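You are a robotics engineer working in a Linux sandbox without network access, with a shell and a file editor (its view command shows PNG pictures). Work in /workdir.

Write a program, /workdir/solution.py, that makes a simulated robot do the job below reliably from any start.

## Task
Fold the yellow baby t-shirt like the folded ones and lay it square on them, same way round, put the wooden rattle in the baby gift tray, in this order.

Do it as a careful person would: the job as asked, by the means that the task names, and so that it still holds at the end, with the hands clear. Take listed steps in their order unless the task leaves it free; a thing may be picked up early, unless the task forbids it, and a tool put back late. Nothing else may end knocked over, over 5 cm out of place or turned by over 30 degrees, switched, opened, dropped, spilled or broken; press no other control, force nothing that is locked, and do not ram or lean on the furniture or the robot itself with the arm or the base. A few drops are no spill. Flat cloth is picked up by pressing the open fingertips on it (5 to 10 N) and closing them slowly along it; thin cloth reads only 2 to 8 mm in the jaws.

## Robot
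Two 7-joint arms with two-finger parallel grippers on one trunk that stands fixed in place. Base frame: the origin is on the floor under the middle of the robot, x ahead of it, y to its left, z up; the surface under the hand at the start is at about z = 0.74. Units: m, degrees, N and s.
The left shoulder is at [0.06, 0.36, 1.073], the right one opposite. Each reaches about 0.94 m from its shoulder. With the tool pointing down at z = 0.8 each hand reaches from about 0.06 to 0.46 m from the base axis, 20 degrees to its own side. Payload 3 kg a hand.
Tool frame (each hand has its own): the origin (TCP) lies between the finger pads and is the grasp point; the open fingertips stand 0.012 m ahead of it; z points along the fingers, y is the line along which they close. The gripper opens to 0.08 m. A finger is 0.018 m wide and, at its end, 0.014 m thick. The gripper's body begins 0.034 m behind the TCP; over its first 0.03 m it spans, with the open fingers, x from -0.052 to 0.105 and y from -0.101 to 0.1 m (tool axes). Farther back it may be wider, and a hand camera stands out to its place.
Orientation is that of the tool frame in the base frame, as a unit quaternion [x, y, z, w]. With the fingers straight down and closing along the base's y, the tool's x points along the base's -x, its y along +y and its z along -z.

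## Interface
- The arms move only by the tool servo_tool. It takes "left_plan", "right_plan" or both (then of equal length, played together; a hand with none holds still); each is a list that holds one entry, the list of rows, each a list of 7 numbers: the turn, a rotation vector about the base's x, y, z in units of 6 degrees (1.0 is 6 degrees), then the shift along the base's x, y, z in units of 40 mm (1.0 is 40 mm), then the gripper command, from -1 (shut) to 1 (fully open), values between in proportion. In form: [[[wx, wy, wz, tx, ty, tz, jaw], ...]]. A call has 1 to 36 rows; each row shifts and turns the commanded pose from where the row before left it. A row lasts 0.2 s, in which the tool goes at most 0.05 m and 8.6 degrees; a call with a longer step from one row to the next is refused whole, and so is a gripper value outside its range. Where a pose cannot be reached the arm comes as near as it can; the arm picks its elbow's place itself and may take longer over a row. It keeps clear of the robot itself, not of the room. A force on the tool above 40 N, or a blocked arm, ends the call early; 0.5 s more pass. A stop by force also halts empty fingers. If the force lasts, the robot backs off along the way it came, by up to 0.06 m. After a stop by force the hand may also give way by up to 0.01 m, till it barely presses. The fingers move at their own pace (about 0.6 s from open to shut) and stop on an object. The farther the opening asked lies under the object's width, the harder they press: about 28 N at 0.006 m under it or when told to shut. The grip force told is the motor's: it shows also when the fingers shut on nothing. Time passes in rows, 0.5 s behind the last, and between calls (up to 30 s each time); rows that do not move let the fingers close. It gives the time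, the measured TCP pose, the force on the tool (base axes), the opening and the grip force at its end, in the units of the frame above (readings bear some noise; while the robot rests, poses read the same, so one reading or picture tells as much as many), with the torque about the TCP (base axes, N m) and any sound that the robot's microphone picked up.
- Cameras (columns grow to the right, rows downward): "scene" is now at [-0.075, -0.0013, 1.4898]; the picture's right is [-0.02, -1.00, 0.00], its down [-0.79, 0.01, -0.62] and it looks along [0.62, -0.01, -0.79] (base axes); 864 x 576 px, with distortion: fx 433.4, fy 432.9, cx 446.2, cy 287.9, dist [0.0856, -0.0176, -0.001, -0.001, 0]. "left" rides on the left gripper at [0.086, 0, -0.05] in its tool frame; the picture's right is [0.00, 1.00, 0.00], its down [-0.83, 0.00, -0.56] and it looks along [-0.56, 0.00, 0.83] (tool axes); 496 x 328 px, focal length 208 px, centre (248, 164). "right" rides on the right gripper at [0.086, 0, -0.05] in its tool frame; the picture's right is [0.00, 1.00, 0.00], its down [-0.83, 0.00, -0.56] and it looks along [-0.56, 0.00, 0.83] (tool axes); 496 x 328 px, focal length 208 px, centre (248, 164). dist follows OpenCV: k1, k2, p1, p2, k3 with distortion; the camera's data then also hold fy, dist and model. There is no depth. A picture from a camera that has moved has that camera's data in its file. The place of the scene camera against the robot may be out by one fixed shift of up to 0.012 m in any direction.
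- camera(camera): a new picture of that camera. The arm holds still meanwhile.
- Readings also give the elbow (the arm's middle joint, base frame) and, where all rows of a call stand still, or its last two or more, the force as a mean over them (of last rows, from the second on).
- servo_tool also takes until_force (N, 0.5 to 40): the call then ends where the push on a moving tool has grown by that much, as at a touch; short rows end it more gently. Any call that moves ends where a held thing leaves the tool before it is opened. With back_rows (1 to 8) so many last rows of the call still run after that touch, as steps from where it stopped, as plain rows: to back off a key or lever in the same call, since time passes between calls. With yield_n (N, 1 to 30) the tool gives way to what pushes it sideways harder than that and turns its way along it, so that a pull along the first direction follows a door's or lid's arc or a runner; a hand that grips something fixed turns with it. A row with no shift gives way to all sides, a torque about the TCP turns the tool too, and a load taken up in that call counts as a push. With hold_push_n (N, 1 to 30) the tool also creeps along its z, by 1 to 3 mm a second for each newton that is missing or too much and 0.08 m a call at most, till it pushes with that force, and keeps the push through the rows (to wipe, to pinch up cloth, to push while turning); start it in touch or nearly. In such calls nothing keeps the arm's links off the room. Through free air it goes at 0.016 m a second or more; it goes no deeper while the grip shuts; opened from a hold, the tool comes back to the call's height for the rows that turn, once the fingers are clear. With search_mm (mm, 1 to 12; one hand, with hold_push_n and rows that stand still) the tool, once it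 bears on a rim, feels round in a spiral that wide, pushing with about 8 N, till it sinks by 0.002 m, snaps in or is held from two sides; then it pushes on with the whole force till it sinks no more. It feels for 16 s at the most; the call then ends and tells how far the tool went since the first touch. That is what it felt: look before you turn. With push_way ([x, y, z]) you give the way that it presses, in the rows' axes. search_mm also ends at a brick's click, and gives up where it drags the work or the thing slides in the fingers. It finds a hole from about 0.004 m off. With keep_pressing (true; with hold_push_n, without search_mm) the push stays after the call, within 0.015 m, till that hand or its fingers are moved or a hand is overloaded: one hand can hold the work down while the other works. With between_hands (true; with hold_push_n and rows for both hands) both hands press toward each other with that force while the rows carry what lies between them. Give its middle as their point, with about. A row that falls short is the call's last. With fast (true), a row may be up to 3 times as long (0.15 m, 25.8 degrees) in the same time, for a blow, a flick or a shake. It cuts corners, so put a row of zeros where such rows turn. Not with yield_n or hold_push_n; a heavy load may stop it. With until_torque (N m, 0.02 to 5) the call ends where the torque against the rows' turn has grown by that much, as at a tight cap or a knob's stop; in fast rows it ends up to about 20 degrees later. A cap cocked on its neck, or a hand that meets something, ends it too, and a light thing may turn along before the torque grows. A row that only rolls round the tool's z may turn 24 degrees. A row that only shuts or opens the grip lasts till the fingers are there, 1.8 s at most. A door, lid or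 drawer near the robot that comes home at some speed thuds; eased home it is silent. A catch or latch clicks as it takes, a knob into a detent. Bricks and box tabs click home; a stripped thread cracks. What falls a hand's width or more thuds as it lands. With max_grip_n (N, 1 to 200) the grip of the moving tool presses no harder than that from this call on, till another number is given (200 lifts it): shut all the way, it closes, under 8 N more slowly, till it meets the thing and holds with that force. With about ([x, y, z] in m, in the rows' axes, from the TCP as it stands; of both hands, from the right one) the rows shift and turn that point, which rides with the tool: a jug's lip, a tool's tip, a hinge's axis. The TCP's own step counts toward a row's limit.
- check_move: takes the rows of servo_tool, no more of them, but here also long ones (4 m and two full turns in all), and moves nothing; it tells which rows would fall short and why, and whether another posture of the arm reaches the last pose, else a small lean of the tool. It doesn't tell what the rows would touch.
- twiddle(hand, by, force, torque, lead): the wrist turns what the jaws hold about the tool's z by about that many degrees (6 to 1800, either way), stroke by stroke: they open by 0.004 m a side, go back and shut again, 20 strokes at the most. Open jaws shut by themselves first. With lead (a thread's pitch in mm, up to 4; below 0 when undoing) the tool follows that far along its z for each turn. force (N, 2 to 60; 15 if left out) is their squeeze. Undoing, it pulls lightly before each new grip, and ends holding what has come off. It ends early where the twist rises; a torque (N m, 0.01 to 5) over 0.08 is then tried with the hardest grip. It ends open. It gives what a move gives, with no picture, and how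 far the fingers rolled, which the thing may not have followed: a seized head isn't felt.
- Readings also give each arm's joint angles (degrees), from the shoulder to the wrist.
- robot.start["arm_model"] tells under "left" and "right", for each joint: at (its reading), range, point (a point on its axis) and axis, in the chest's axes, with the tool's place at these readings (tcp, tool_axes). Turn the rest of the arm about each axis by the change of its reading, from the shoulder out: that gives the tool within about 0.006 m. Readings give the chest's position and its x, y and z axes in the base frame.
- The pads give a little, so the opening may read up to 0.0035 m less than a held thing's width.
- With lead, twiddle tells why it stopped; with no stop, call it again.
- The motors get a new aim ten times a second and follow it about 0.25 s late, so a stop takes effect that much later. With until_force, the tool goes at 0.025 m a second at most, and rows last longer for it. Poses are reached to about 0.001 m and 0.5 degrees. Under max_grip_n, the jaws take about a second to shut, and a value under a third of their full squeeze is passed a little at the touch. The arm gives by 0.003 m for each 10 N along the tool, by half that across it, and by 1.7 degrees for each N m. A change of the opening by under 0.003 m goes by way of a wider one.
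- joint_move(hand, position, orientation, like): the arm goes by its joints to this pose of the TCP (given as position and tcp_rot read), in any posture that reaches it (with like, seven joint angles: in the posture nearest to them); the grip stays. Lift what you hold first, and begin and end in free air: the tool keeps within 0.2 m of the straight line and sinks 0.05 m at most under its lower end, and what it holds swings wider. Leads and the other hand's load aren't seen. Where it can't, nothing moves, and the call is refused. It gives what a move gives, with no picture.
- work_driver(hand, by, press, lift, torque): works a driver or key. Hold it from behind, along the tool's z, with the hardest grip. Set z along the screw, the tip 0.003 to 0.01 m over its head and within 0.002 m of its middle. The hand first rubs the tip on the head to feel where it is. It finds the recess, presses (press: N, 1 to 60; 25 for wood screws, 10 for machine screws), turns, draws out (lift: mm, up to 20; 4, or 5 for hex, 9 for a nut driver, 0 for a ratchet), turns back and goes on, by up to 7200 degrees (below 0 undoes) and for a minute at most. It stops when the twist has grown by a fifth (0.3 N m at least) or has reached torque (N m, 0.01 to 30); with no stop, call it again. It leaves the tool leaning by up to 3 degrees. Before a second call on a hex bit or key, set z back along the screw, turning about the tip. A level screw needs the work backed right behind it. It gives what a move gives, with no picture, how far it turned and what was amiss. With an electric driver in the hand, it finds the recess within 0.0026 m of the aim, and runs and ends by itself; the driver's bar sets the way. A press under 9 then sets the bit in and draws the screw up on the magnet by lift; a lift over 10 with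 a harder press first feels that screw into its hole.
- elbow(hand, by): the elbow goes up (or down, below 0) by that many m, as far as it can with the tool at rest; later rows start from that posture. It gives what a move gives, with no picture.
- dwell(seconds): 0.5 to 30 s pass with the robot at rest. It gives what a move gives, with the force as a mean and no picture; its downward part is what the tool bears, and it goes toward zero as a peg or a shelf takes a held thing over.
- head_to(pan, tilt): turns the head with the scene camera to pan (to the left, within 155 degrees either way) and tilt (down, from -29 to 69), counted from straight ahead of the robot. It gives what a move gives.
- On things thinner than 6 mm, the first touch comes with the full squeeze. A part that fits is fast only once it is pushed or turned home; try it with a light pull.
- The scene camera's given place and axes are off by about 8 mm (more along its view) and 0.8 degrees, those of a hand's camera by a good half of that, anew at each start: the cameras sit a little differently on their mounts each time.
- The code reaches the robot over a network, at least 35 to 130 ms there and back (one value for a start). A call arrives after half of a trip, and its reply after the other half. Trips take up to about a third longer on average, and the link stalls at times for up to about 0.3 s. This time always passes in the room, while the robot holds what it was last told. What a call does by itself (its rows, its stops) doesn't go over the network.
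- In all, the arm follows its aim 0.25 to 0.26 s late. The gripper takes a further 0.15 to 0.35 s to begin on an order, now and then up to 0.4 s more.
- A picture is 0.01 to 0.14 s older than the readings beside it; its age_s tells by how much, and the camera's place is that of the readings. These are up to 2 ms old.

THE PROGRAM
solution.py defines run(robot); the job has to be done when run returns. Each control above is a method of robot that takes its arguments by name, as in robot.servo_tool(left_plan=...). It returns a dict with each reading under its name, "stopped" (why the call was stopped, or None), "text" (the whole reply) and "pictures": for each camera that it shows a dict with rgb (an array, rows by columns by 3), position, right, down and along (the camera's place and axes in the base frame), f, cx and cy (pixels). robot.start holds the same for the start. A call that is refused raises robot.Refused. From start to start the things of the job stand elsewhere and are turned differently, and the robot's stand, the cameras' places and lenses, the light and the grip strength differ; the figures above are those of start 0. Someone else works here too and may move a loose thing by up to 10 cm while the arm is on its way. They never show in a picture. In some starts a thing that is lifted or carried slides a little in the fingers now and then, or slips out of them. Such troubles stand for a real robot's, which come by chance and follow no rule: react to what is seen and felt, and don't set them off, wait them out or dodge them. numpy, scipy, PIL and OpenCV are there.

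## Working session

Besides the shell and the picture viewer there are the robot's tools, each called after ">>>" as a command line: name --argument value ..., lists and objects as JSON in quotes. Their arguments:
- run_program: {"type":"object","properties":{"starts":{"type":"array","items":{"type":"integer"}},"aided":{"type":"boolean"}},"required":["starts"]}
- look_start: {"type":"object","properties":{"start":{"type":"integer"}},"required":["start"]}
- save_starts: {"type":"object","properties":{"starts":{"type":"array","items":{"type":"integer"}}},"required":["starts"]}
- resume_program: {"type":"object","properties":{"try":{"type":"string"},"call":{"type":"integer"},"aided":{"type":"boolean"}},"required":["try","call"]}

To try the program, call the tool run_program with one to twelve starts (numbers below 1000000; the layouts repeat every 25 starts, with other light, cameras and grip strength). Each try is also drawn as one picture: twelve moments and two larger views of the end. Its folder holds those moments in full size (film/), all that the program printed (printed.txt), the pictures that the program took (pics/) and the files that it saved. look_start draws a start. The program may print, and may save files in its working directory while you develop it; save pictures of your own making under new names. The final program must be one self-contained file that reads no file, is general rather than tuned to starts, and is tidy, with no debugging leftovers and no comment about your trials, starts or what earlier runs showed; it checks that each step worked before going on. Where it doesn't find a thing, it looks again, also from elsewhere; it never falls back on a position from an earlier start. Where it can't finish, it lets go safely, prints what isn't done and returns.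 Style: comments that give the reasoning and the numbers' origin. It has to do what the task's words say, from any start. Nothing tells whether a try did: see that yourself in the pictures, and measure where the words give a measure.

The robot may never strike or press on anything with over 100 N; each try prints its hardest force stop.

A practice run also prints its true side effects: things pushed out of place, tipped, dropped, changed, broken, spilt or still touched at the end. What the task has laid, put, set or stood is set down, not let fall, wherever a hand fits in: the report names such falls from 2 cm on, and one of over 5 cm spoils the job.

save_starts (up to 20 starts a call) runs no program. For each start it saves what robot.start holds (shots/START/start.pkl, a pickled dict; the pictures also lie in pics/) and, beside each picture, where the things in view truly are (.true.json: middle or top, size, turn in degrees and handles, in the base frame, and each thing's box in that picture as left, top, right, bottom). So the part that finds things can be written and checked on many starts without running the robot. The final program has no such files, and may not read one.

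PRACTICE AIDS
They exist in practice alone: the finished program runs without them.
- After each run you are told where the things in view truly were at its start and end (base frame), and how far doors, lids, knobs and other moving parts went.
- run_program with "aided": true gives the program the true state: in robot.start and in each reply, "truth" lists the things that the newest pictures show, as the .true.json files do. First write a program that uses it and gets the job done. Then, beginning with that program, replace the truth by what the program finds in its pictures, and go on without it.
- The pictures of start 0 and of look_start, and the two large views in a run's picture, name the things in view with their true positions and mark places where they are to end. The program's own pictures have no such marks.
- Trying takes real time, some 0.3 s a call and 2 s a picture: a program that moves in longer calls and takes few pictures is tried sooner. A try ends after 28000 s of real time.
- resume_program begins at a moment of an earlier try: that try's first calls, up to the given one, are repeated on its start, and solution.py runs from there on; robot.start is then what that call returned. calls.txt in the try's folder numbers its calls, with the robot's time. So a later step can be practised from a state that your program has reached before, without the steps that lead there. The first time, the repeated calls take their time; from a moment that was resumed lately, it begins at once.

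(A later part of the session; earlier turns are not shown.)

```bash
        # Lifted slack and lopsided, whatever lies across the line between the hands slides off it.
        self.arms.move(raised(0.08, 0.11, 0.02))
        taut = self.arms.move(raised(0.23, 0.39, 0.03), **({} if FIRST[0] else dict(until_force=4)))
        FIRST[0] = False
        self.arms.move(abreast(0.14, span() if taut else max(span(), 0.125), 0.36))
        self.arms.move(abreast(0.14, 0.21, 0.36, 0.005), until_force=3, max_grip_n=15)
        half = span()
        self.arms.move(abreast(0.03, half, 0.29), abreast(0.07, half, 0.24), abreast(0.27, half, 0.06),
                       abreast(0.3, half, 0.03, 0.02))
        self.arms.move({hand: Goal(opening=0.04, rows=2) for hand in HANDS}, abreast(0.3, half, 0.16))
        return {hand: bench.world([0.3, SIDE[hand] * half]) for hand in HANDS}

    def open_up(self, cloth, last):
        """One move towards bringing the hem to light. last is what spread gave the time before."""
        if self.over_tray(cloth.points, 0).mean() < 0.2:
            # Only what is yellow from both sides lies low; high folds shift with the view.
            plans = [self.from_above("right", cloth.middle, 0.006, ahead) for ahead in (0.04, -0.08)]
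            low = Cloth(plans[0], plans[0].largest(plans[0].yellow() & plans[1].yellow()))
            for corners in far_corners(low):
                # The same two corners again would only give the same result.
                if not last or any(np.linalg.norm(corners[hand].origin - last[hand]) > 0.09 for hand in HANDS):
                    return self.spread(low, corners)
        return self.shake_out(cloth)

    def twist(self, cloth, turn):
        """Turns the flat shirt on the table under the open fingertips, which grip it better than the table does."""
        start, end = cloth.points.mean(0), self.bench.world([0.2, 0])
        first = 45 - turn / 2       # the right wrist rolls as far either way from a yaw of 45
        self.arms.move({"right": Goal(np.append(start, TABLE + 0.12), pointing(first), OPEN)},
                       {"right": Goal(np.append(start, TABLE + 0.035), step=0.025)})
        self.arms.move({"right": Goal(rows=2)}, {"right": Goal(np.append(end, TABLE + 0.035), pointing(45), step=0.01)},
                       {"right": Goal(rotation=pointing(first + turn))}, hold_push_n=6)
        self.arms.lift(["right"], 0.14)

    def turn_over(self, cloth, frame):
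        """Hangs the shirt up by its hem's corners and draws it onto the bench, collar first. It
        comes to lie on its other side if the hem lay towards the robot."""
        hem, half = self.pinch_end(cloth, frame, SHIRT_LENGTH)
        self.sweep(hem, half, (-0.026, 0.06))
        half += 0.002
        self.sweep(self.bench, half, (0.2, 0.24), (0.15, 0.365), (0.0, 0.365), step=0.035)
        self.sweep(self.bench, half, (-0.03, 0.33), (0.02, 0.27), (0.25, 0.06), (0.312, 0.024), step=0.03)
        self.release(0.02)
        self.sweep(self.bench, half, (0.355, 0.021), step=0.012)       # this unrolls the pinched edge
        self.sweep(self.bench, half, (0.34, 0.16), step=0.04)
        return self.see_shirt(self.bench, OPEN_SHAPE)

    def brush_out(self, sleeve):
        """Pushes a sleeve open that lies folded on top. The fingertips pass just over the body's two
        layers, and rise at the cuff so as not to drag the shirt along."""
        hand = nearest_hand(sleeve.origin)
        self.arms.park(OTHER[hand])
        self.arms.move({hand: Goal(sleeve.at(-0.11, 0, 0.12), pointing(wrap(sleeve.angle, 0, 180)), 0.012)})
        self.arms.move({hand: Goal(sleeve.at(-0.11, 0, 0.03))})
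        self.arms.move(*({hand: Goal(sleeve.at(u, 0, height), step=0.012)}
                         for u, height in ((-0.105, 0.021), (-0.05, 0.019), (-0.015, 0.027), (0.015, 0.027))),
                       {hand: Goal(sleeve.at(0.015, 0, 0.12))})

    def lay_out(self):
        """Brings the shirt, however it lies, to lie open and face down on the bench."""
        cloth, last = self.see_cloth(), None
        for _ in range(14):
            frame = find_hem(cloth)
            if frame is None:
                last = self.open_up(cloth, last)
                cloth = self.see_cloth(self.spread_bench.world([0.2, 0]))
                continue
            # Face up, the hem has to lie towards the robot, face down away from it. While a fold may
            # hide the print, either will do.
            face_up = cloth.flower() is not None
            sure = face_up or cloth.matches(OPEN_SHAPE, frame)
            turn = wrap(self.bench.angle + 180 * face_up - frame.angle, 0, 360 if sure else 180)
            hem = sorted(frame.world([(SHIRT_LENGTH, 0.11), (SHIRT_LENGTH, -0.11)]), key=lambda corner: -corner[1])
            if abs(turn) > 35 or not all(map(can_pinch, HANDS, hem)):
                self.twist(cloth, turn)
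                cloth = self.see_cloth(self.bench.world([0.2, 0]))
                continue
            cloth, frame = self.turn_over(cloth, frame)
            if cloth.flower() is None and cloth.matches(OPEN_SHAPE, frame):
                for side in SIDE.values():
                    sleeve, is_open = find_sleeve(cloth, frame, side)
                    if not is_open:
                        self.brush_out(sleeve)
                        cloth, frame = self.see_shirt(frame, OPEN_SHAPE)
                if cloth.matches(OPEN_SHAPE, frame):
                    return cloth, frame
        raise Trouble("the shirt does not come to lie open")

    # ---- Folding.

    def turn_in(self, cloth, frame, side, spot, held, slant, top, low):
        """Pinches the edge at a spot and carries it, over the height top, to its mirror image in the side's
        fold line. held is where the cloth leaves the fingers and slant the edge's, both in the open shirt."""
        # The left side comes second and has to climb over the right one's sleeve, which takes 0.01.
        mirror = side * (2 * FOLD_AT + (0.004 if side < 0 else -0.006))
        start, end = frame.local(spot.origin), np.array([held[0], mirror - held[1]])
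        first, last = wrap(spot.angle + 90, frame.angle, 180), frame.angle + side * slant
        self.pinch(cloth, {"right": (spot, pointing(first))})

        def way(share, height, step=0.02):
            return {"right": Goal(frame.at(*(start + share * (end - start)), height),
                                  pointing(first + share * (last - first), 0, 8 * side * share), step=step)}

        self.arms.move(way(0.06, 0.04), way(0.28, top - 0.003), way(0.55, top), way(0.9, low + 0.022), way(1, low + 0.014))
        # Sliding off unrolls the pinched edge; fingers that pressed meanwhile would drag the whole shirt.
        touched = self.arms.move(way(1, low, 0.004), until_force=1.2)
        height = self.arms.position("right")[2] - TABLE + (0.006 if touched else 0.002)
        beyond = end - (0, side * 0.03)
        self.arms.move({"right": Goal(frame.at(*end, height), opening=self.arms.width("right") + 0.01, rows=3)},
                       {"right": Goal(frame.at(*beyond, height + 0.002), step=0.012)}, {"right": Goal(frame.at(*beyond, 0.14))})

    def fold_side(self, side, cloth, frame):
        """Turns a side in by its cuff, and then its hem's corner if that has not come along."""
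        shape = ONE_SIDE_IN if side < 0 else STRIP
        sleeve = find_sleeve(cloth, frame, side)[0].shifted(-0.06)
        spot = sleeve.shifted(cloth.edge(sleeve) - 0.013, 0, 180)
        # Laid 0.008 nearer to the collar, the sleeve keeps the side seam taut.
        self.turn_in(cloth, frame, side, spot, frame.local(spot.world([0.018, 0])) - (0.008, 0),
                     -heading(np.subtract(SLEEVE_HEEL, SLEEVE_TIP)), 0.07, 0.026 if side < 0 else 0.031)
        cloth, frame = self.see_shirt(frame, shape)
        for _ in range(2):
            tips = [tip for _, tip, bend in sharp_corners(cloth)
                    if bend > 40 and np.all(frame.local(tip.origin) * (1, side) > (0.2, FOLD_AT + 0.018))]
            if not tips or cloth.covers(frame.world(box(0.05, 0.14, side * 0.1, side * 0.14))) > 0.3:
                break       # nothing sticks out, or the sleeve itself still does
            tip = max(tips, key=lambda tip: side * frame.local(tip.origin)[1])
            self.turn_in(cloth, frame, side, tip.shifted(0.017), (SHIRT_LENGTH - 0.028, side * (SHIRT_HALF_WIDTH - 0.02)),
                         45, 0.055, 0.024)
            cloth, frame = self.see_shirt(frame, shape)
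        return cloth, frame

    def fold_up(self, cloth, frame):
        """Brings the hem to the collar, high enough to pass over the sleeves."""
        hem, half = self.pinch_end(cloth, frame, SHIRT_LENGTH)
        self.sweep(hem, half, (-0.03, 0.05))
        half += 0.002
        self.sweep(frame, half, (0.25, 0.105), (0.16, 0.11, -4), (0.06, 0.065, -8), (0.032, 0.04, -8))
        self.release(0.02)
        self.sweep(frame, half, (0.005, 0.042, -8), step=0.012)
        self.sweep(frame, 0.07, (0.007, 0.08, -8), (0.06, 0.16), step=0.04)
        return self.see_shirt(frame, PACKET)

    def carry(self, cloth, frame, level=0.0):
        """Lifts the packet by its fold, which holds all its layers, and draws it over the stack's far
        edge, which keeps them straight. The collar comes to lie at that end, and the front on top."""
        if not level:
            self.see_stack()
        fold, half = self.pinch_end(cloth, frame, PACKET_LENGTH, level + 0.027, 0.035)
        self.sweep(fold, half, (-0.025, level + 0.06))
        self.sweep(fold, half, (-0.11, level + 0.18), (-0.11, 0.27))
        self.sweep(self.stack, half, (0.115, 0.27), (0.115, 0.18))
        self.sweep(self.stack, half, (0.05, 0.165, TILT), (0.0, 0.143, TILT))
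        self.sweep(self.stack, half, (-0.04, 0.108, TILT), (-0.06, 0.087, TILT), (-0.066, 0.074, TILT), step=0.015)
        self.release(0.03)
        self.sweep(self.stack, half, (-0.084, 0.086, TILT), (-0.084, 0.16), step=0.015)
        cloth = Cloth(self.from_above("left", self.stack.origin, STACK_HEIGHT + 0.013))
        return cloth, cloth.fit(STACKED, self.stack)

    def checked(self, step, before, after, cloth, frame):
        """Does a step that takes the shirt from one shape to the next, again if it still has the first."""
        for _ in range(3):
            try:
                result = step(cloth, frame)
                if result[0].matches(after, result[1]):
                    return result
            except Trouble:
                self.arms.let_go()
            cloth, frame = self.see_shirt(frame, before)
            if not cloth.matches(before, frame):
                break
        raise Trouble("the shirt has come out of shape")

    def shirt(self):
        cloth, frame = self.lay_out()
        shapes = OPEN_SHAPE, ONE_SIDE_IN, STRIP, PACKET, STACKED
        steps = partial(self.fold_side, -1), partial(self.fold_side, 1), self.fold_up, self.carry
        for step, before, after in zip(steps, shapes, shapes[1:]):
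            cloth, frame = self.checked(step, before, after, cloth, frame)

        def lies_square(shift, turn):
            return np.linalg.norm(frame.origin - self.stack.origin) < shift and abs(wrap(frame.angle - self.stack.angle)) < turn

        # At 0.015 or 9 degrees a corner overhangs by less than a finger's width.
        for _ in range(2):
            if cloth.matches(STACKED, frame) and not lies_square(0.015, 9):
                cloth, frame = self.carry(cloth, frame.shifted(PACKET_LENGTH / 2, 0, 180), STACK_HEIGHT)
        uncovered = cloth.plan.morph(cloth.plan.green() & ~cloth.mask, cv2.MORPH_OPEN, 0.04)
        flower = cloth.flower()
        if not (cloth.matches(STACKED, frame) and lies_square(0.02, 12)) or uncovered.any():
            raise Trouble("the shirt does not lie square on the folded ones")
        if flower is None or frame.local(flower)[0] > 0:
            raise Trouble("the shirt does not lie the same way round as the folded ones")

    # ---- The rattle.

    def pick_rattle(self, rattle):
        """Takes the rattle by its handle, next to the ball, where its weight is. Gives the hand, its
        yaw and the frame of the grip. It looks twice on the way down, as the rattle may roll or be moved."""
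        hand = nearest_hand(rattle.origin)
        self.arms.park(OTHER[hand])
        yaw = -45 * SIDE[hand]      # the middle of the wrist's range
        for height in (0.16, 0.08):
            yaw = wrap(rattle.angle, yaw, 180)
            self.arms.move({hand: Goal(rattle.at(GRIP_AT, 0, height), pointing(yaw), OPEN)}, {hand: Goal()})
            rattle = find_rattle(Map(self.picture(hand), BALL_RADIUS, rattle.origin, 0.2))
        grip, yaw = rattle.shifted(GRIP_AT), wrap(rattle.angle, yaw, 180)
        if np.linalg.norm(grip.origin - self.arms.position(hand)[:2]) > 0.02:
            raise Trouble("the rattle has been moved")
        self.arms.move({hand: Goal(grip.at(0, 0, 0.045), pointing(yaw), 0.04, 0.02)})
        self.arms.move({hand: Goal(grip.at(0, 0, 0.021), pointing(yaw), step=0.005)}, until_force=4)
        self.arms.move({hand: Goal(opening=SHUT)}, {hand: Goal(rows=2)}, max_grip_n=200)
        if not HANDLE_RADIUS < self.arms.width(hand) < 3 * HANDLE_RADIUS:
            raise Trouble("the fingers have not caught the rattle's handle")
        return hand, yaw, grip

    def rattle(self):
        hand, yaw, grip = self.pick_rattle(self.search(find_rattle, BALL_RADIUS))
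        # It goes across the tray's free end, where the opening fingers just miss the rim.
        turn = wrap(self.tray.angle + 90, -90 * SIDE[hand], 180) - yaw
        free = -np.sign(self.tray.local(self.stack.origin)[0])
        spot = self.tray.world([free * (TRAY_LENGTH / 2 - 0.045), 0])

        def over(place, height, turned, step=0.03):
            return {hand: Goal(np.append(place, TABLE + height), pointing(yaw + turned * turn), step=step)}

        # Carried low, and round the stack rather than over it, it does no harm if it slips.
        (u, v), last = self.stack.local([grip.origin, spot])
        side = np.sign(v if abs(u) < 0.15 else self.stack.local(self.bench.origin)[1])
        self.arms.move(over(grip.origin, 0.07, 0), over(self.stack.world([u, side * 0.2]), 0.07, 0.3),
                       over(self.stack.world([last[0], side * 0.2]), 0.07, 1), over(spot, 0.07, 1))
        self.arms.move(over(spot, TRAY_FLOOR + 0.016, 1, 0.004), until_force=3)
        self.arms.move({hand: Goal(opening=self.arms.width(hand) + 0.014, rows=3)}, over(spot, 0.16, 1, 0.02))
        rattle = find_rattle(self.from_above("left", self.tray.origin, TRAY_FLOOR + BALL_RADIUS))
        if not self.over_tray(rattle.world([(-BALL_RADIUS, 0), (HANDLE_END, 0)]), 0).all():
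            raise Trouble("the rattle does not lie in the tray")
        self.arms.park()


def run(robot):
    job = Job(robot)
    both = "the shirt is not folded and stacked, and the rattle is not in the tray"
    for step, undone in ((job.survey, both), (job.shirt, both), (job.rattle, "the rattle is not in the tray")):
        for _ in range(TRIES):
            try:
                step()
                break
            except Trouble as trouble:
                reason = trouble
                job.arms.let_go()
        else:
            print(f"Not done: {undone} ({reason}).")
            return
E
cat > p.py <<'E'
from ed import rep
rep('a','SIDE = {"left": 1, "right": -1}\n','SIDE = {"left": 1, "right": -1}\nOTHER = {"left": "right", "right": "left"}\n',
"# the last from the ball's middle\n", "# the last from the ball's middle\nGRIP_AT = 0.036     # from the ball's middle; a finger there just misses the ball\n")
rep('b','    def edge(self', '''    def still_lies(self, picture, place):
        """Whether a close picture shows the cloth round a place where it was. Thick folds seen aslant
        shift by up to 0.015, and the dark fingers hide a part."""
        plan = Map(picture, self.plan.height, place, 0.07, 0.002, self.plan.wood)
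        was, now = self.plan.read(self.mask, plan.points) > 0.5, plan.yellow()
        sure = plan.morph(was, cv2.MORPH_ERODE, 0.016) | plan.morph(~was, cv2.MORPH_ERODE, 0.03)
        sure &= plan.valid & (plan.brightness > -0.6)
        self.score = plan.area(sure & (was != now))
        return True

    def edge(self''')
rep('d',' = self.spread_bench = self.wood = None',' = self.spread_bench = None')
rep('z','turn_sleeve turn_corner fold_up carry rattle','fold_side turn_in fold_up carry rattle shake_out twist open_up',
"{'spread', 'see_stack', 'rattle'}","{'open_up', 'see_stack', 'rattle', 'pinch'}", "log('  bench', s.bench,", "log('  bench', s.bench, s.spread_bench,",
"for h in a[0]])","for h in a[1]], 'moved?', round(1e4 * getattr(a[0], 'score', -1)))")
E
python3 p.py && cat > x.py <<'E'

_run0 = _run
FIRST = [True]; TRIES = 1
def _run(robot):
    global TILT
    n = which_start(robot)
    TILT = 0
    _run0(robot)
E
sed -i "s/'survey|spread|see_stack|rattle'/'survey|open_up|see_stack|rattle|pinch'/" m2.py; sed -i "s/survey|spread|/survey|open_up|/" m3.py
bash mk.sh src/z_dev.py x.py && cat > lint.py <<'E'
import ast,builtins,sys,symtable
src=open(sys.argv[1]).read(); top=symtable.symtable(src,'s','exec'); G={s.get_name() for s in top.get_symbols() if s.is_assigned() or s.is_imported() or s.is_namespace()}; used=set()
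def walk(t):
    for s in t.get_symbols():
        if s.is_referenced(): used.add(s.get_name())
        if s.is_global() and s.is_referenced() and s.get_name() not in G and not hasattr(builtins,s.get_name()): print('undefined',s.get_name(),'in',t.get_name())
    for c in t.get_children(): walk(c)
walk(top); print('unused',G-used-{'run'}); T=ast.parse(src)
attrs={n.attr for n in ast.walk(T) if isinstance(n,ast.Attribute)}
print('unused methods',[f.name for c in T.body if isinstance(c,ast.ClassDef) for f in c.body if isinstance(f,ast.FunctionDef) and f.name not in attrs and f.name[0]!='_'])
print('lines',src.count('\n'),'longest',max(map(len,src.split('\n'))))
E
python3 lint.py sol.py
```

```text
undefined FIRST in spread
undefined TILT in carry
undefined TRIES in run
unused set()
unused methods []
lines 1130 longest 131
```

```bash
cd /workdir && cat x.py && wc -l src/*.py && cat src/a_head.py src/b_see.py
```

```text
_run0 = _run
FIRST = [True]; TRIES = 1
def _run(robot):
    global TILT
    n = which_start(robot)
    TILT = 0
    _run0(robot)
  159 src/a_head.py
  364 src/b_see.py
  132 src/c_move.py
  475 src/d_job.py
   64 src/z_dev.py
 1194 total
"""Fold the yellow t-shirt, lay it on the folded ones, then put the rattle in the tray.

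The shirt is spread by the two corners that stick out farthest, taken by its hem and laid
face down. Its sides are folded in by the sleeves, its hem is brought up to the collar, and
the packet is carried by its fold and laid on the stack, which turns it front up.
Units are m, degrees and N, in the base frame unless said otherwise.
"""
from collections import namedtuple
from contextlib import suppress
from functools import partial

import cv2
import numpy as np
from scipy import ndimage
from scipy.optimize import least_squares
from scipy.spatial import cKDTree
from scipy.spatial.transform import Rotation

# ---- The robot, from its description.
HANDS = ("left", "right")
SIDE = {"left": 1, "right": -1}
OTHER = {"left": "right", "right": "left"}
SHOULDER = {hand: np.array([0.06, 0.36 * SIDE[hand], 1.073]) for hand in HANDS}
TABLE = 0.74
PARKED = {hand: np.array([0.45, 0.5 * SIDE[hand], TABLE + 0.3]) for hand in HANDS}
CAMERA_AT = np.array([0.086, 0.0, -0.05])   # hand camera in the tool frame
CAMERA_TILT = 34.0                          # its view against the fingers
OPEN, SHUT = 0.08, 0.0
MAX_ROWS = 36
# From arm_model: the wrist's centre lies 0.207 behind the TCP and 0.088 to the side, and upper
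# arm and forearm add up to 0.72, of which 0.69 can be used without stretching the elbow.
WRIST_BACK, WRIST_SIDE, ARM_REACH = 0.207, 0.088, 0.69

# ---- The things, measured from above. A shirt's own frame has u running from the collar to
# the hem and v to the left of that; each outline is given as its left half.
SHIRT_LENGTH, SHIRT_HALF_WIDTH = 0.34, 0.127
SLEEVE_TIP, SLEEVE_HEEL, ARMPIT = (0.083, 0.2), (0.148, 0.165), (0.14, SHIRT_HALF_WIDTH)
FOLD_AT = 0.069         # the side folds: half the width that the folded ones have at their fold
PACKET_LENGTH = 0.165   # half the shirt, less what the bend takes up
COLLAR = [(0.014, 0.0), (0.011, 0.03), (0.0, 0.045)]
OPEN_HALF = COLLAR + [(0.037, 0.107), SLEEVE_TIP, SLEEVE_HEEL, ARMPIT, (SHIRT_LENGTH, SHIRT_HALF_WIDTH)]
FOLDED_HALF = COLLAR + [(0.015, FOLD_AT), (SHIRT_LENGTH, FOLD_AT)]
PACKET_HALF = [(0.0, FOLD_AT), (PACKET_LENGTH, FOLD_AT)]
# The stack's frame lies in its middle, with u towards the collar.
STACK_HALF = [(0.078, 0.0), (0.086, 0.043), (0.068, 0.076), (0.045, 0.081), (-0.07, 0.071), (-0.086, 0.055)]
STACK_LENGTH, STACK_WIDTH, STACK_HEIGHT = 0.178, 0.163, 0.045
TRAY_LENGTH, TRAY_WIDTH, TRAY_HEIGHT, TRAY_FLOOR = 0.34, 0.215, 0.022, 0.005
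BALL_RADIUS, HANDLE_RADIUS, HANDLE_END = 0.02, 0.0085, 0.085    # the last from the ball's middle
GRIP_AT = 0.036     # from the ball's middle; a finger there just misses the ball


class Trouble(Exception):
    """A step has not worked; the caller may look again and repeat it."""


# ------------------------------------------------------------------------------ geometry

def unit(vector):
    return vector / (np.linalg.norm(vector, axis=-1, keepdims=True) + 1e-12)


def heading(vector):
    return float(np.degrees(np.arctan2(vector[1], vector[0])))


def wrap(angle, middle=0.0, period=360.0):
    return (angle - middle + period / 2) % period - period / 2 + middle


class Frame:
    """A place and a direction on the table."""

    def __init__(self, origin, angle):
        self.origin, self.angle = np.array(origin[:2], float), float(angle)
        c, s = np.cos(np.radians(angle)), np.sin(np.radians(angle))
        self.axes = np.array([[c, s], [-s, c]])

    def world(self, points):
        return np.asarray(points, float) @ self.axes + self.origin

    def local(self, points):
        return (np.asarray(points, float)[..., :2] - self.origin) @ self.axes.T

    def at(self, u, v, height):
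        return np.append(self.world([u, v]), TABLE + height)

    def shifted(self, u, v=0.0, turn=0.0):
        return Frame(self.world([u, v]), self.angle + turn)


def whole(left, right=None):
    """Joins two half outlines to a polygon."""
    return np.array(left + [(u, -v) for u, v in reversed(right or left)])


# The shirt's outline after each step of the job.
OPEN_SHAPE, ONE_SIDE_IN, STRIP = whole(OPEN_HALF), whole(OPEN_HALF, FOLDED_HALF), whole(FOLDED_HALF)
PACKET, STACKED = whole(PACKET_HALF), whole(STACK_HALF)


def box(u0, u1, v0, v1):
    return np.array([(u0, v0), (u0, v1), (u1, v1), (u1, v0)])


def along(corners, closed=True, spacing=0.002):
    """Evenly spaced points on a polygon or an open line."""
    corners = np.asarray(corners, float)
    if closed:
        corners = np.vstack([corners, corners[:1]])
    run = np.append(0, np.cumsum(np.linalg.norm(np.diff(corners, axis=0), axis=1)))
    at = np.arange(0, run[-1], spacing)
    return np.column_stack([np.interp(at, run, corners[:, k]) for k in (0, 1)])


def fit_outline(model, outline, frame):
    """Moves the model's points onto the outline; gives the frame and the share that fits."""
    tree = cKDTree(outline)
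    for tolerance in np.geomspace(0.03, 0.004, 30):
        gap, index = tree.query(frame.world(model))
        weight = 1 / (1 + (gap / tolerance) ** 2) ** 2
        middle, target = np.average(model, 0, weight), np.average(outline[index], 0, weight)
        moment = ((model - middle) * weight[:, None]).T @ (outline[index] - target)
        angle = heading([np.trace(moment), moment[0, 1] - moment[1, 0]])
        frame = Frame(target, angle).shifted(*-middle)
    return frame, float(np.mean(tree.query(frame.world(model))[0] < 0.008))


def pointing(yaw=0.0, pitch=0.0, roll=0.0):
    """Fingers down. At yaw 0 they close along y with the camera on the robot's side; pitch
    swings their tips away from the camera's side, roll to the left of that."""
    return Rotation.from_euler("ZYX", [yaw, -pitch, roll], degrees=True) * Rotation.from_quat([0, 1, 0, 0])


def nearest_hand(place):
    return min(HANDS, key=lambda hand: np.linalg.norm(place - SHOULDER[hand][:2]))


def overreach(hand, position, rotation):
    """By how much the wrist would lie beyond the arm's reach."""
    axis = rotation.apply([0, 0, 1])
    flange = position - WRIST_BACK * axis - SHOULDER[hand]
    depth = flange @ axis
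    return np.hypot(depth, np.linalg.norm(flange - depth * axis) - WRIST_SIDE) - ARM_REACH


def tilted(rotation, way, angle):
    """Swings the fingertips towards a level direction."""
    return Rotation.from_rotvec(angle * unit(np.array([way[1], -way[0], 0.0])), degrees=True) * rotation


def lean_to_reach(hand, position, rotation):
    """Leans the tool away from its shoulder as far as the reach asks."""
    for lean in range(31):
        leant = tilted(rotation, position - SHOULDER[hand], lean)
        if overreach(hand, position, leant) <= 0:
            break
    return leant


# -------------------------------------------------------------------------------- seeing

class Picture:
    """A picture with its camera's pose; mount is a small turn and shift in the camera's axes."""

    def __init__(self, data, mount=np.zeros(6)):
        self.data = data
        axes = np.column_stack([data["right"], data["down"], data["along"]])
        self.axes = axes @ Rotation.from_rotvec(mount[:3]).as_matrix()
        self.position = np.asarray(data["position"]) + axes @ mount[3:]

    def pixels(self, points):
        seen = (points - self.position) @ self.axes
        depth = np.maximum(seen[..., 2], 1e-3)
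        x, y = seen[..., 0] / depth, seen[..., 1] / depth
        if self.data.get("dist") is not None:
            k1, k2, p1, p2, k3 = self.data["dist"]
            r2 = np.minimum(x * x + y * y, 3.0)     # the polynomial only holds inside the picture
            gain = 1 + r2 * (k1 + r2 * (k2 + r2 * k3))
            x, y = (x * gain + 2 * p1 * x * y + p2 * (r2 + 2 * x * x),
                    y * gain + 2 * p2 * x * y + p1 * (r2 + 2 * y * y))
        return self.data["cx"] + self.data["f"] * x, self.data["cy"] + self.data.get("fy", self.data["f"]) * y

    def hits(self, rays, z):
        """Where rays, given in the camera's axes, meet the level z."""
        rays = rays @ self.axes.T
        return (self.position + rays * ((z - self.position[2]) / rays[:, 2:]))[:, :2]


class Map:
    """A picture redrawn as a plan of the level that lies `height` over the table.

    Rows run along x and columns along y. Colours are logarithms of ratios to the table's own
    colour in the same picture, which takes out the light and the camera's cast.
    """

    def __init__(self, picture, height, middle, half, cell=0.001, wood=None):
        self.picture, self.height, self.cell = picture, height, cell
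        half = np.broadcast_to(half, 2)
        self.corner = np.asarray(middle[:2]) - half
        self.points = self.world(np.moveaxis(np.indices((2 * half / cell).astype(int)), 0, -1))
        rgb, self.valid = self.sample(self.points, TABLE + height)
        if wood is None:        # most of what lies in reach before the robot is bare table
            colours, seen = self.sample(np.moveaxis(np.mgrid[0.38:0.95:0.01, -0.5:0.4:0.01], 0, -1), TABLE)
            if seen.sum() < 100:
                raise Trouble("the table is not in the picture")
            wood = np.median(colours[seen], axis=0)
        self.wood = wood
        red, green, blue = np.moveaxis(np.log((rgb + 4) / (wood + 4)), -1, 0)
        self.redness, self.yellowness, self.brightness = (
            np.where(self.valid, layer, 0).astype(np.float32) for layer in (red - green, green - blue, green))

    def sample(self, points, z):
        x, y = self.picture.pixels(np.dstack([points, np.full(points.shape[:2], z)]))
        image = np.asarray(self.picture.data["rgb"], np.float32)
        valid = (x >= 0) & (x <= image.shape[1] - 1) & (y >= 0) & (y <= image.shape[0] - 1)
        return cv2.remap(image, x.astype(np.float32), y.astype(np.float32), cv2.INTER_LINEAR), valid

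    def world(self, cells):
        return self.corner + np.asarray(cells) * self.cell

    def read(self, layer, points):
        cells = np.moveaxis((np.asarray(points) - self.corner) / self.cell, -1, 0)
        return ndimage.map_coordinates(np.asarray(layer, np.float32), cells, order=1)

    def blur(self, layer, size):
        return cv2.GaussianBlur(layer, (0, 0), size / self.cell)

    def morph(self, mask, operation, size):
        kernel = cv2.getStructuringElement(cv2.MORPH_ELLIPSE, (2 * round(size / self.cell / 2) + 1,) * 2)
        return cv2.morphologyEx(mask.astype(np.uint8), operation, kernel) > 0

    def fill(self, polygon):
        cells = np.round((polygon - self.corner) / self.cell)[:, ::-1].astype(np.int32)
        return cv2.fillPoly(np.zeros(self.valid.shape, np.uint8), [cells], 1) > 0

    def area(self, mask):
        return mask.sum() * self.cell ** 2

    def largest(self, mask, weight=None):
        labels, count = ndimage.label(mask)
        if not count:
            return mask
        sizes = ndimage.sum(mask if weight is None else weight, labels, range(1, count + 1))
        return ndimage.binary_fill_holes(labels == 1 + np.argmax(sizes))

    def patches(self, mask, least, most):
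        labels, count = ndimage.label(ndimage.binary_fill_holes(mask))
        return [labels == label for label in range(1, count + 1) if least < self.area(labels == label) < most]

    def outline(self, mask):
        contours, _ = cv2.findContours(mask.astype(np.uint8), cv2.RETR_EXTERNAL, cv2.CHAIN_APPROX_NONE)
        points = self.world(max(contours, key=len)[:, 0, ::-1])
        return along(ndimage.gaussian_filter1d(points, 1.5, axis=0, mode="wrap"), spacing=0.001)

    def yellow(self):
        """The shirt is 0.32 yellower than the table, no redder and much brighter; pale wood
        is at most 0.2 yellower, and redder."""
        yellowness, redness = self.blur(self.yellowness, 0.001), self.blur(self.redness, 0.002)
        mask = (yellowness - 1.5 * np.maximum(redness, 0) > 0.18) & (redness > -0.17) & (self.brightness > -0.6)
        mask = self.morph(self.morph(mask, cv2.MORPH_OPEN, 0.004), cv2.MORPH_CLOSE, 0.006)
        return self.largest(mask, (yellowness > 0.25) & (self.brightness > 0))

    def green(self):
        """The top folded shirt is 0.28 less red than the table and, unlike leaves, brighter."""
        return (self.blur(self.redness, 0.0015) < -0.16) & (self.brightness > -0.15) & (np.abs(self.yellowness) < 0.2)


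class Cloth:
    """The yellow shirt as a map shows it."""

    def __init__(self, plan, mask=None):
        self.plan, self.mask = plan, plan.yellow() if mask is None else mask
        self.area = plan.area(self.mask)
        if self.area < 0.008:       # even in a heap it covers three times as much
            raise Trouble("the yellow shirt is not in view")
        self.points = plan.points[self.mask]
        self.outline = plan.outline(self.mask)
        self.middle = (self.outline.min(0) + self.outline.max(0)) / 2

    def covers(self, polygon):
        return float(self.mask[self.plan.fill(polygon)].mean())

    def fit(self, shape, frame):
        """The frame, near the given one, in which the shape fits the cloth best."""
        model = along(shape)
        middle = frame.local(self.points.mean(0))
        guesses = [frame] + [frame.shifted(*middle, turn).shifted(*-model.mean(0)) for turn in (-15, 0, 15)]
        return max((fit_outline(model, self.outline, guess) for guess in guesses), key=lambda fit: fit[1])[0]

    def matches(self, shape, frame):
        """Whether the cloth fills the shape, with no more than a corner's tip (5 square cm) lying
        over a finger's width outside it. Neat folds fill 0.9 or more; one missing flap costs 0.2."""
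        polygon = frame.world(shape)
        beyond = self.mask & ~self.plan.morph(self.plan.fill(polygon), cv2.MORPH_DILATE, 2 * 0.018)
        return self.covers(polygon) > 0.86 and self.plan.area(beyond) < 0.0005

    def still_lies(self, picture, place):
        """Whether a close picture shows the cloth round a place where it was. Thick folds seen aslant
        shift by up to 0.015, and the dark fingers hide a part."""
        plan = Map(picture, self.plan.height, place, 0.07, 0.002, self.plan.wood)
        was, now = self.plan.read(self.mask, plan.points) > 0.5, plan.yellow()
        sure = plan.morph(was, cv2.MORPH_ERODE, 0.016) | plan.morph(~was, cv2.MORPH_ERODE, 0.03)
        sure &= plan.valid & (plan.brightness > -0.6)
        self.score = plan.area(sure & (was != now))
        return True

    def edge(self, frame, width=0.016):
        """How far the cloth runs on along the frame's u, in a lane as wide as a finger."""
        steps = np.arange(0, 0.4, 0.001)
        lanes = np.stack(np.meshgrid(steps, np.linspace(-width / 2, width / 2, 9)), -1)
        return float(np.median(steps[np.argmax(self.plan.read(self.mask, frame.world(lanes)) < 0.5, axis=1)]))

    def flower(self):
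        """The middle of the white print on the front (0.06 across), or None."""
        inner = self.plan.morph(self.mask, cv2.MORPH_ERODE, 0.008)
        white = self.plan.largest(inner & (self.plan.blur(self.plan.yellowness, 0.002) < 0)
                                  & (self.plan.brightness > np.median(self.plan.brightness[self.mask])))
        return self.plan.points[white].mean(0) if self.plan.area(white) > 0.0008 else None


def fit_mount(pictures):
    """Finds how a hand camera sits on its mount, from pictures taken at one spot with the hand
    turned: only the true mount puts each detail at the same place in all of them."""
    first = Picture(pictures[0])
    level = TABLE + 0.015       # details lie between the table and the top of the things on it
    plans = [Map(Picture(data), level - TABLE, first.position + [0.08, 0, 0], (0.2, 0.3), 0.002) for data in pictures]
    greys = [np.clip(128 + 200 * (plan.blur(plan.brightness, 0.002) - plan.blur(plan.brightness, 0.02)), 0, 255)
             .astype(np.uint8) for plan in plans]
    pairs = []
    for other in range(1, len(plans)):
        both = plans[0].morph(plans[0].valid & plans[other].valid, cv2.MORPH_ERODE, 0.06)
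        start = cv2.goodFeaturesToTrack(greys[0], 200, 0.02, 6, mask=both.astype(np.uint8), blockSize=7)
        if start is None:
            continue
        end, found, _ = cv2.calcOpticalFlowPyrLK(greys[0], greys[other], start, None, winSize=(17, 17), maxLevel=2)
        back, _, _ = cv2.calcOpticalFlowPyrLK(greys[other], greys[0], end, None, winSize=(17, 17), maxLevel=2)
        good = ((found > 0) & (np.linalg.norm(back - start, axis=2) < 0.3)
                & (np.linalg.norm(end - start, axis=2) < 10))[:, 0]
        pairs.append([(pictures[k], (np.column_stack([plans[k].world(cells[good, 0, ::-1]), np.full(good.sum(), level)])
                                     - plans[k].picture.position) @ plans[k].picture.axes)
                      for k, cells in ((0, start), (other, end))])
    spread = np.array([0.008] * 3 + [0.004] * 3)    # the mounts' stated error, in rad and m

    def misfit(scaled):
        gaps = [Picture(a, scaled * spread).hits(rays_a, level) - Picture(b, scaled * spread).hits(rays_b, level)
                for (a, rays_a), (b, rays_b) in pairs]
        return np.concatenate([gap.ravel() / 0.001 for gap in gaps] + [scaled])

    rough = least_squares(misfit, np.zeros(6), loss="soft_l1").x
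    return least_squares(misfit, rough, loss="cauchy").x * spread


def find_stack(plan):
    """The frame of the top folded shirt."""
    green, model, fits = plan.green(), along(STACKED), []
    for mask in plan.patches(plan.morph(green, cv2.MORPH_OPEN, 0.012), *np.multiply((0.6, 1.25), STACK_LENGTH * STACK_WIDTH)):
        middle, outline = plan.points[mask].mean(0), plan.outline(mask)
        # Its print sits off the middle, away from the collar.
        white = plan.largest(plan.morph(mask, cv2.MORPH_ERODE, 0.02) & ~green, plan.brightness)
        angles = [heading(middle - plan.points[white].mean(0))] if plan.area(white) > 0.0005 else range(0, 360, 30)
        fits += [fit_outline(model, outline, Frame(middle, angle)) for angle in angles]
    frame, share = max(fits, key=lambda fit: fit[1], default=(None, 0))
    if share < 0.6:
        raise Trouble("the folded shirts are not in view")
    return frame


def find_tray(plan, stack):
    """The frame of the tray round the stack: its rim shows as a thin bright line."""
    ridge = np.clip(plan.blur(plan.brightness, 0.0015) - plan.blur(plan.brightness, 0.006), -0.15, 0.15)
    u, v = TRAY_LENGTH / 2 - 0.003, TRAY_WIDTH / 2 - 0.003      # the middle of the rim
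    rim = along(box(-u, u, -v, v), spacing=0.008)
    shifts = np.mgrid[-0.08:0.0801:0.002, -0.026:0.0261:0.002].reshape(2, -1).T
    fits = []
    for turn in np.arange(-8, 8.1, 1.0):
        frame = stack.shifted(0, 0, turn)
        scores = plan.read(ridge, frame.world(rim + shifts[:, None])).mean(1)
        fits.append((scores.max(), frame.shifted(*shifts[scores.argmax()])))
    score, frame = max(fits, key=lambda fit: fit[0])
    if score < 0.03:
        raise Trouble("the tray is not in view")
    return frame


def find_rattle(plan):
    """The rattle's frame: the ball's middle, with u along the handle. The band round the ball
    is 0.26 redder and 0.29 less yellow than the table; roses are bluer, red paint is darker."""
    redness, yellowness = plan.blur(plan.redness, 0.0015), plan.blur(plan.yellowness, 0.0015)
    pink = ((redness > 0.08) & (redness < 0.45) & (redness - yellowness > 0.25) & (redness + yellowness > -0.2)
            & (yellowness < -0.05) & (plan.brightness > -0.35))
    wood = np.clip(plan.brightness + 2 * plan.redness + np.maximum(plan.yellowness, 0), -0.3, 0.9)
    grid = np.mgrid[-0.032:0.098:0.002, -0.031:0.032:0.002].reshape(2, -1).T
    depth = np.minimum(np.linalg.norm(grid, axis=1) - BALL_RADIUS - 0.002, np.hypot(
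        grid[:, 0] - np.clip(grid[:, 0], 0, HANDLE_END - HANDLE_RADIUS), grid[:, 1]) - HANDLE_RADIUS)
    grid, depth = grid[depth < 0.008], depth[depth < 0.008]
    parts = [np.where(depth < 0, 1 / np.sum(part & (depth < 0)), -1 / np.sum(part & (depth >= 0))) * part
             for part in (grid[:, 0] < 0.028, grid[:, 0] >= 0.028)]

    def contrasts(frame):
        # The handle slopes down to the table, so the map shows its end nearer to the camera.
        points, eye = frame.world(grid), plan.picture.position
        sunk = (BALL_RADIUS - HANDLE_RADIUS) * np.maximum(grid[:, :1], 0) / HANDLE_END
        return np.array(parts) @ plan.read(wood, points + (eye[:2] - points) * sunk / (eye[2] - TABLE))

    fits = []
    for band in plan.patches(plan.morph(pink, cv2.MORPH_CLOSE, 0.008), 0.00008, 0.0015):    # about 0.04 by 0.012
        frame = max((Frame(plan.points[band].mean(0), angle) for angle in range(0, 360, 5)),
                    key=lambda f: contrasts(f).sum())
        for step in (0.004, 0.004, 0.002, 0.002, 0.002, 0.001, 0.001, 0.001):
            frame = max((frame.shifted(u * step, v * step, turn * step * 1000) for u in (-1, 0, 1)
                         for v in (-1, 0, 1) for turn in (-1, 0, 1)), key=lambda f: contrasts(f).sum())
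        fits.append((contrasts(frame).min(), frame))
    score, frame = max(fits, key=lambda fit: fit[0], default=(0, None))
    if score < 0.15:
        raise Trouble("the rattle is not in view")
    return frame


Corner = namedtuple("Corner", "origin angle inward")


def can_pinch(hand, place):
    """In reach with a lean of up to 20 degrees, and not right under the robot's chest."""
    return place[0] > 0.28 and overreach(hand, np.append(place, TABLE), pointing()) < 0.075


def sharp_corners(cloth):
    """The outline's corners as (index, frame with u along the bisector into the cloth, bend)."""
    outline = cloth.outline
    ahead, behind = (unit(np.roll(outline, shift, 0) - outline) for shift in (-14, 14))
    inward = unit(ahead + behind)
    bend = 180 - np.degrees(np.arccos(np.clip(np.sum(ahead * behind, 1), -1, 1)))
    bend *= cloth.plan.read(cloth.mask, outline + 0.006 * inward) > 0.5
    return [(k, Frame(outline[k], heading(inward[k])), bend[k])
            for k in np.flatnonzero((bend == ndimage.maximum_filter1d(bend, 31, mode="wrap")) & (bend > 20))]


def far_corners(cloth):
    """Pairs of sharp corners of a heap, those far apart first. Each corner has the spot to pinch,
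    the yaw that closes the fingers along its straighter edge, and the heading into the cloth."""
    outline = cloth.outline
    corners = []
    for k, tip, bend in sharp_corners(cloth):
        edges = []
        for way in (1, -1):
            run = outline[(k + way * np.arange(5, 50)) % len(outline)]
            _, spread, axes = np.linalg.svd(run - run.mean(0), full_matrices=False)
            yaw = wrap(heading(axes[0]) + 90, 0, 180)
            edges.append((spread[1] / spread[0] + abs(yaw) / 900, yaw))     # of equals, the lesser turn
        corners.append((Corner(tip.world([0.018, 0]), min(edges)[1], tip.angle), min(bend, 75)))
    # Two upright hands need 0.16 between them, and the arms must not cross.
    pairs = [(np.linalg.norm(a.origin - b.origin) + 0.0008 * (bend_a + bend_b), a, b)
             for a, bend_a in corners for b, bend_b in corners
             if a.origin[1] > b.origin[1] + 0.05 and np.linalg.norm(a.origin - b.origin) > 0.16
             and can_pinch("left", a.origin) and can_pinch("right", b.origin)]
    return [{"left": a, "right": b} for _, a, b in sorted(pairs, key=lambda pair: -pair[0])]


def find_hem(cloth):
    """The shirt's frame as its hem gives it, or None: a straight edge of the body's width
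    between two square corners."""
    u, v = SHIRT_LENGTH, SHIRT_HALF_WIDTH
    model = along([(u - 0.08, v), (u, v), (u, -v), (u - 0.08, -v)], closed=False, spacing=0.004)
    fits = []
    for angle in range(0, 360, 20):
        frame = Frame(cloth.points.mean(0), angle)
        frame, share = fit_outline(model, cloth.outline, frame.shifted(cloth.edge(frame, 0.1) - u))
        if cloth.covers(frame.world(box(u - 0.08, u, -v, v))) > 0.85:
            fits.append((share, frame))
    share, frame = max(fits, key=lambda fit: fit[0], default=(0, None))
    return frame if share > 0.7 else None


def find_sleeve(cloth, frame, side):
    """A sleeve's frame (the middle of its cuff, u pointing out of it), and whether it lies open.
    Over 0.95 of an open sleeve's outline fits, and at most 0.85 of one that is folded over."""
    model = along(np.array(OPEN_HALF[len(COLLAR):-1] + [(0.22, SHIRT_HALF_WIDTH)]) * (1, side), closed=False)
    own, share = fit_outline(model, cloth.outline, frame)
    cuff = np.subtract(SLEEVE_HEEL, SLEEVE_TIP)
    is_open = share > 0.91
    return (own if is_open else frame).shifted(*(SLEEVE_TIP + cuff / 2) * (1, side), side * (90 + heading(cuff))), is_open


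def choose_bench(plan, cloth, tray):
    """Where to lay the shirt out, collar towards the robot: on bare table, with room for the
    hands beside the sleeves, and with the hem in reach of both arms. A second frame, beside it
    if need be, has room for the shirt spread the other way round."""
    yellowness, redness, brightness = (plan.blur(layer, 0.006) for layer in (plan.yellowness, plan.redness, plan.brightness))
    # The floor is 0.24 less yellow than the table; the table's near edge runs across the view.
    floor = np.median(yellowness[:, np.abs(plan.points[0, :, 1]) < 0.25], axis=1) < -0.1
    near_edge = plan.points[floor & (plan.points[:, 0, 0] < cloth.middle[0]), 0, 0].max(initial=plan.corner[0]) + 0.015
    things = (np.abs(yellowness) > 0.16) | (np.abs(redness) > 0.14) | (np.abs(brightness - plan.blur(brightness, 0.03)) > 0.3)
    things &= ~plan.morph(cloth.mask, cv2.MORPH_DILATE, 0.05) & (plan.points[..., 0] > near_edge + 0.1)
    things |= plan.fill(tray.world(box(-TRAY_LENGTH / 2, TRAY_LENGTH / 2, -TRAY_WIDTH / 2, TRAY_WIDTH / 2)))
    distance = np.float32((ndimage.distance_transform_edt(~things) - ndimage.distance_transform_edt(things)) * plan.cell)
    outline = along(OPEN_SHAPE, spacing=0.01)
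    footprint = np.vstack([outline, outline * (1, 0.6), outline * (1, 0.2)])

    def room(frame, points):
        return plan.read(distance, frame.world(points)).min()

    def cost(frame):
        stretch = max(overreach(hand, frame.at(SHIRT_LENGTH, side * (FOLD_AT - 0.006), 0.015),
                                pointing(frame.angle - 90 * side, 15)) for hand, side in SIDE.items())
        # Nearer than 0.29 to a shoulder's axis, the elbow cannot bend far enough.
        cramp = 0.29 - min(np.linalg.norm(frame.origin - SHOULDER[hand][:2]) for hand in HANDS)
        lacks = (2 * (0.03 - room(frame, footprint)),
                 -room(frame, [(0.17, 0.265), (0.17, -0.265)]),     # the grippers' outer ends at the cuffs
                 2 * (near_edge + 0.025 - frame.origin[0]), stretch + 0.01, 2 * cramp)
        likes = (frame.angle / 1200, (frame.origin[0] - 0.36) / 8, frame.origin[1] / 40)    # straight before the robot
        return np.sum(np.maximum(lacks, 0) ** 2) + np.sum(np.square(likes))

    best = min((Frame((x, y), 0) for x in np.arange(0.26, 0.46, 0.04) for y in np.arange(-0.4, 0.41, 0.02)), key=cost)
    for step in (0.02, 0.01, 0.01, 0.01, 0.005, 0.005):
        best = min((best.shifted(u * step, v * step, turn * step * 300) for u in (-1, 0, 1)
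                    for v in (-1, 0, 1) for turn in (-1, 0, 1)), key=cost)
    if room(best, footprint) < 0:
        raise Trouble("there is no room on the table to fold the shirt")
    fingers = along(box(0.27, 0.33, -0.235, 0.235), spacing=0.01)     # where they set the stretched sleeves down
    shift = max(np.arange(-0.08, 0.081, 0.005), key=lambda v: min(room(best.shifted(0, v), fingers), 0.015) - abs(v) / 10)
    return best, best.shifted(0, shift)
```

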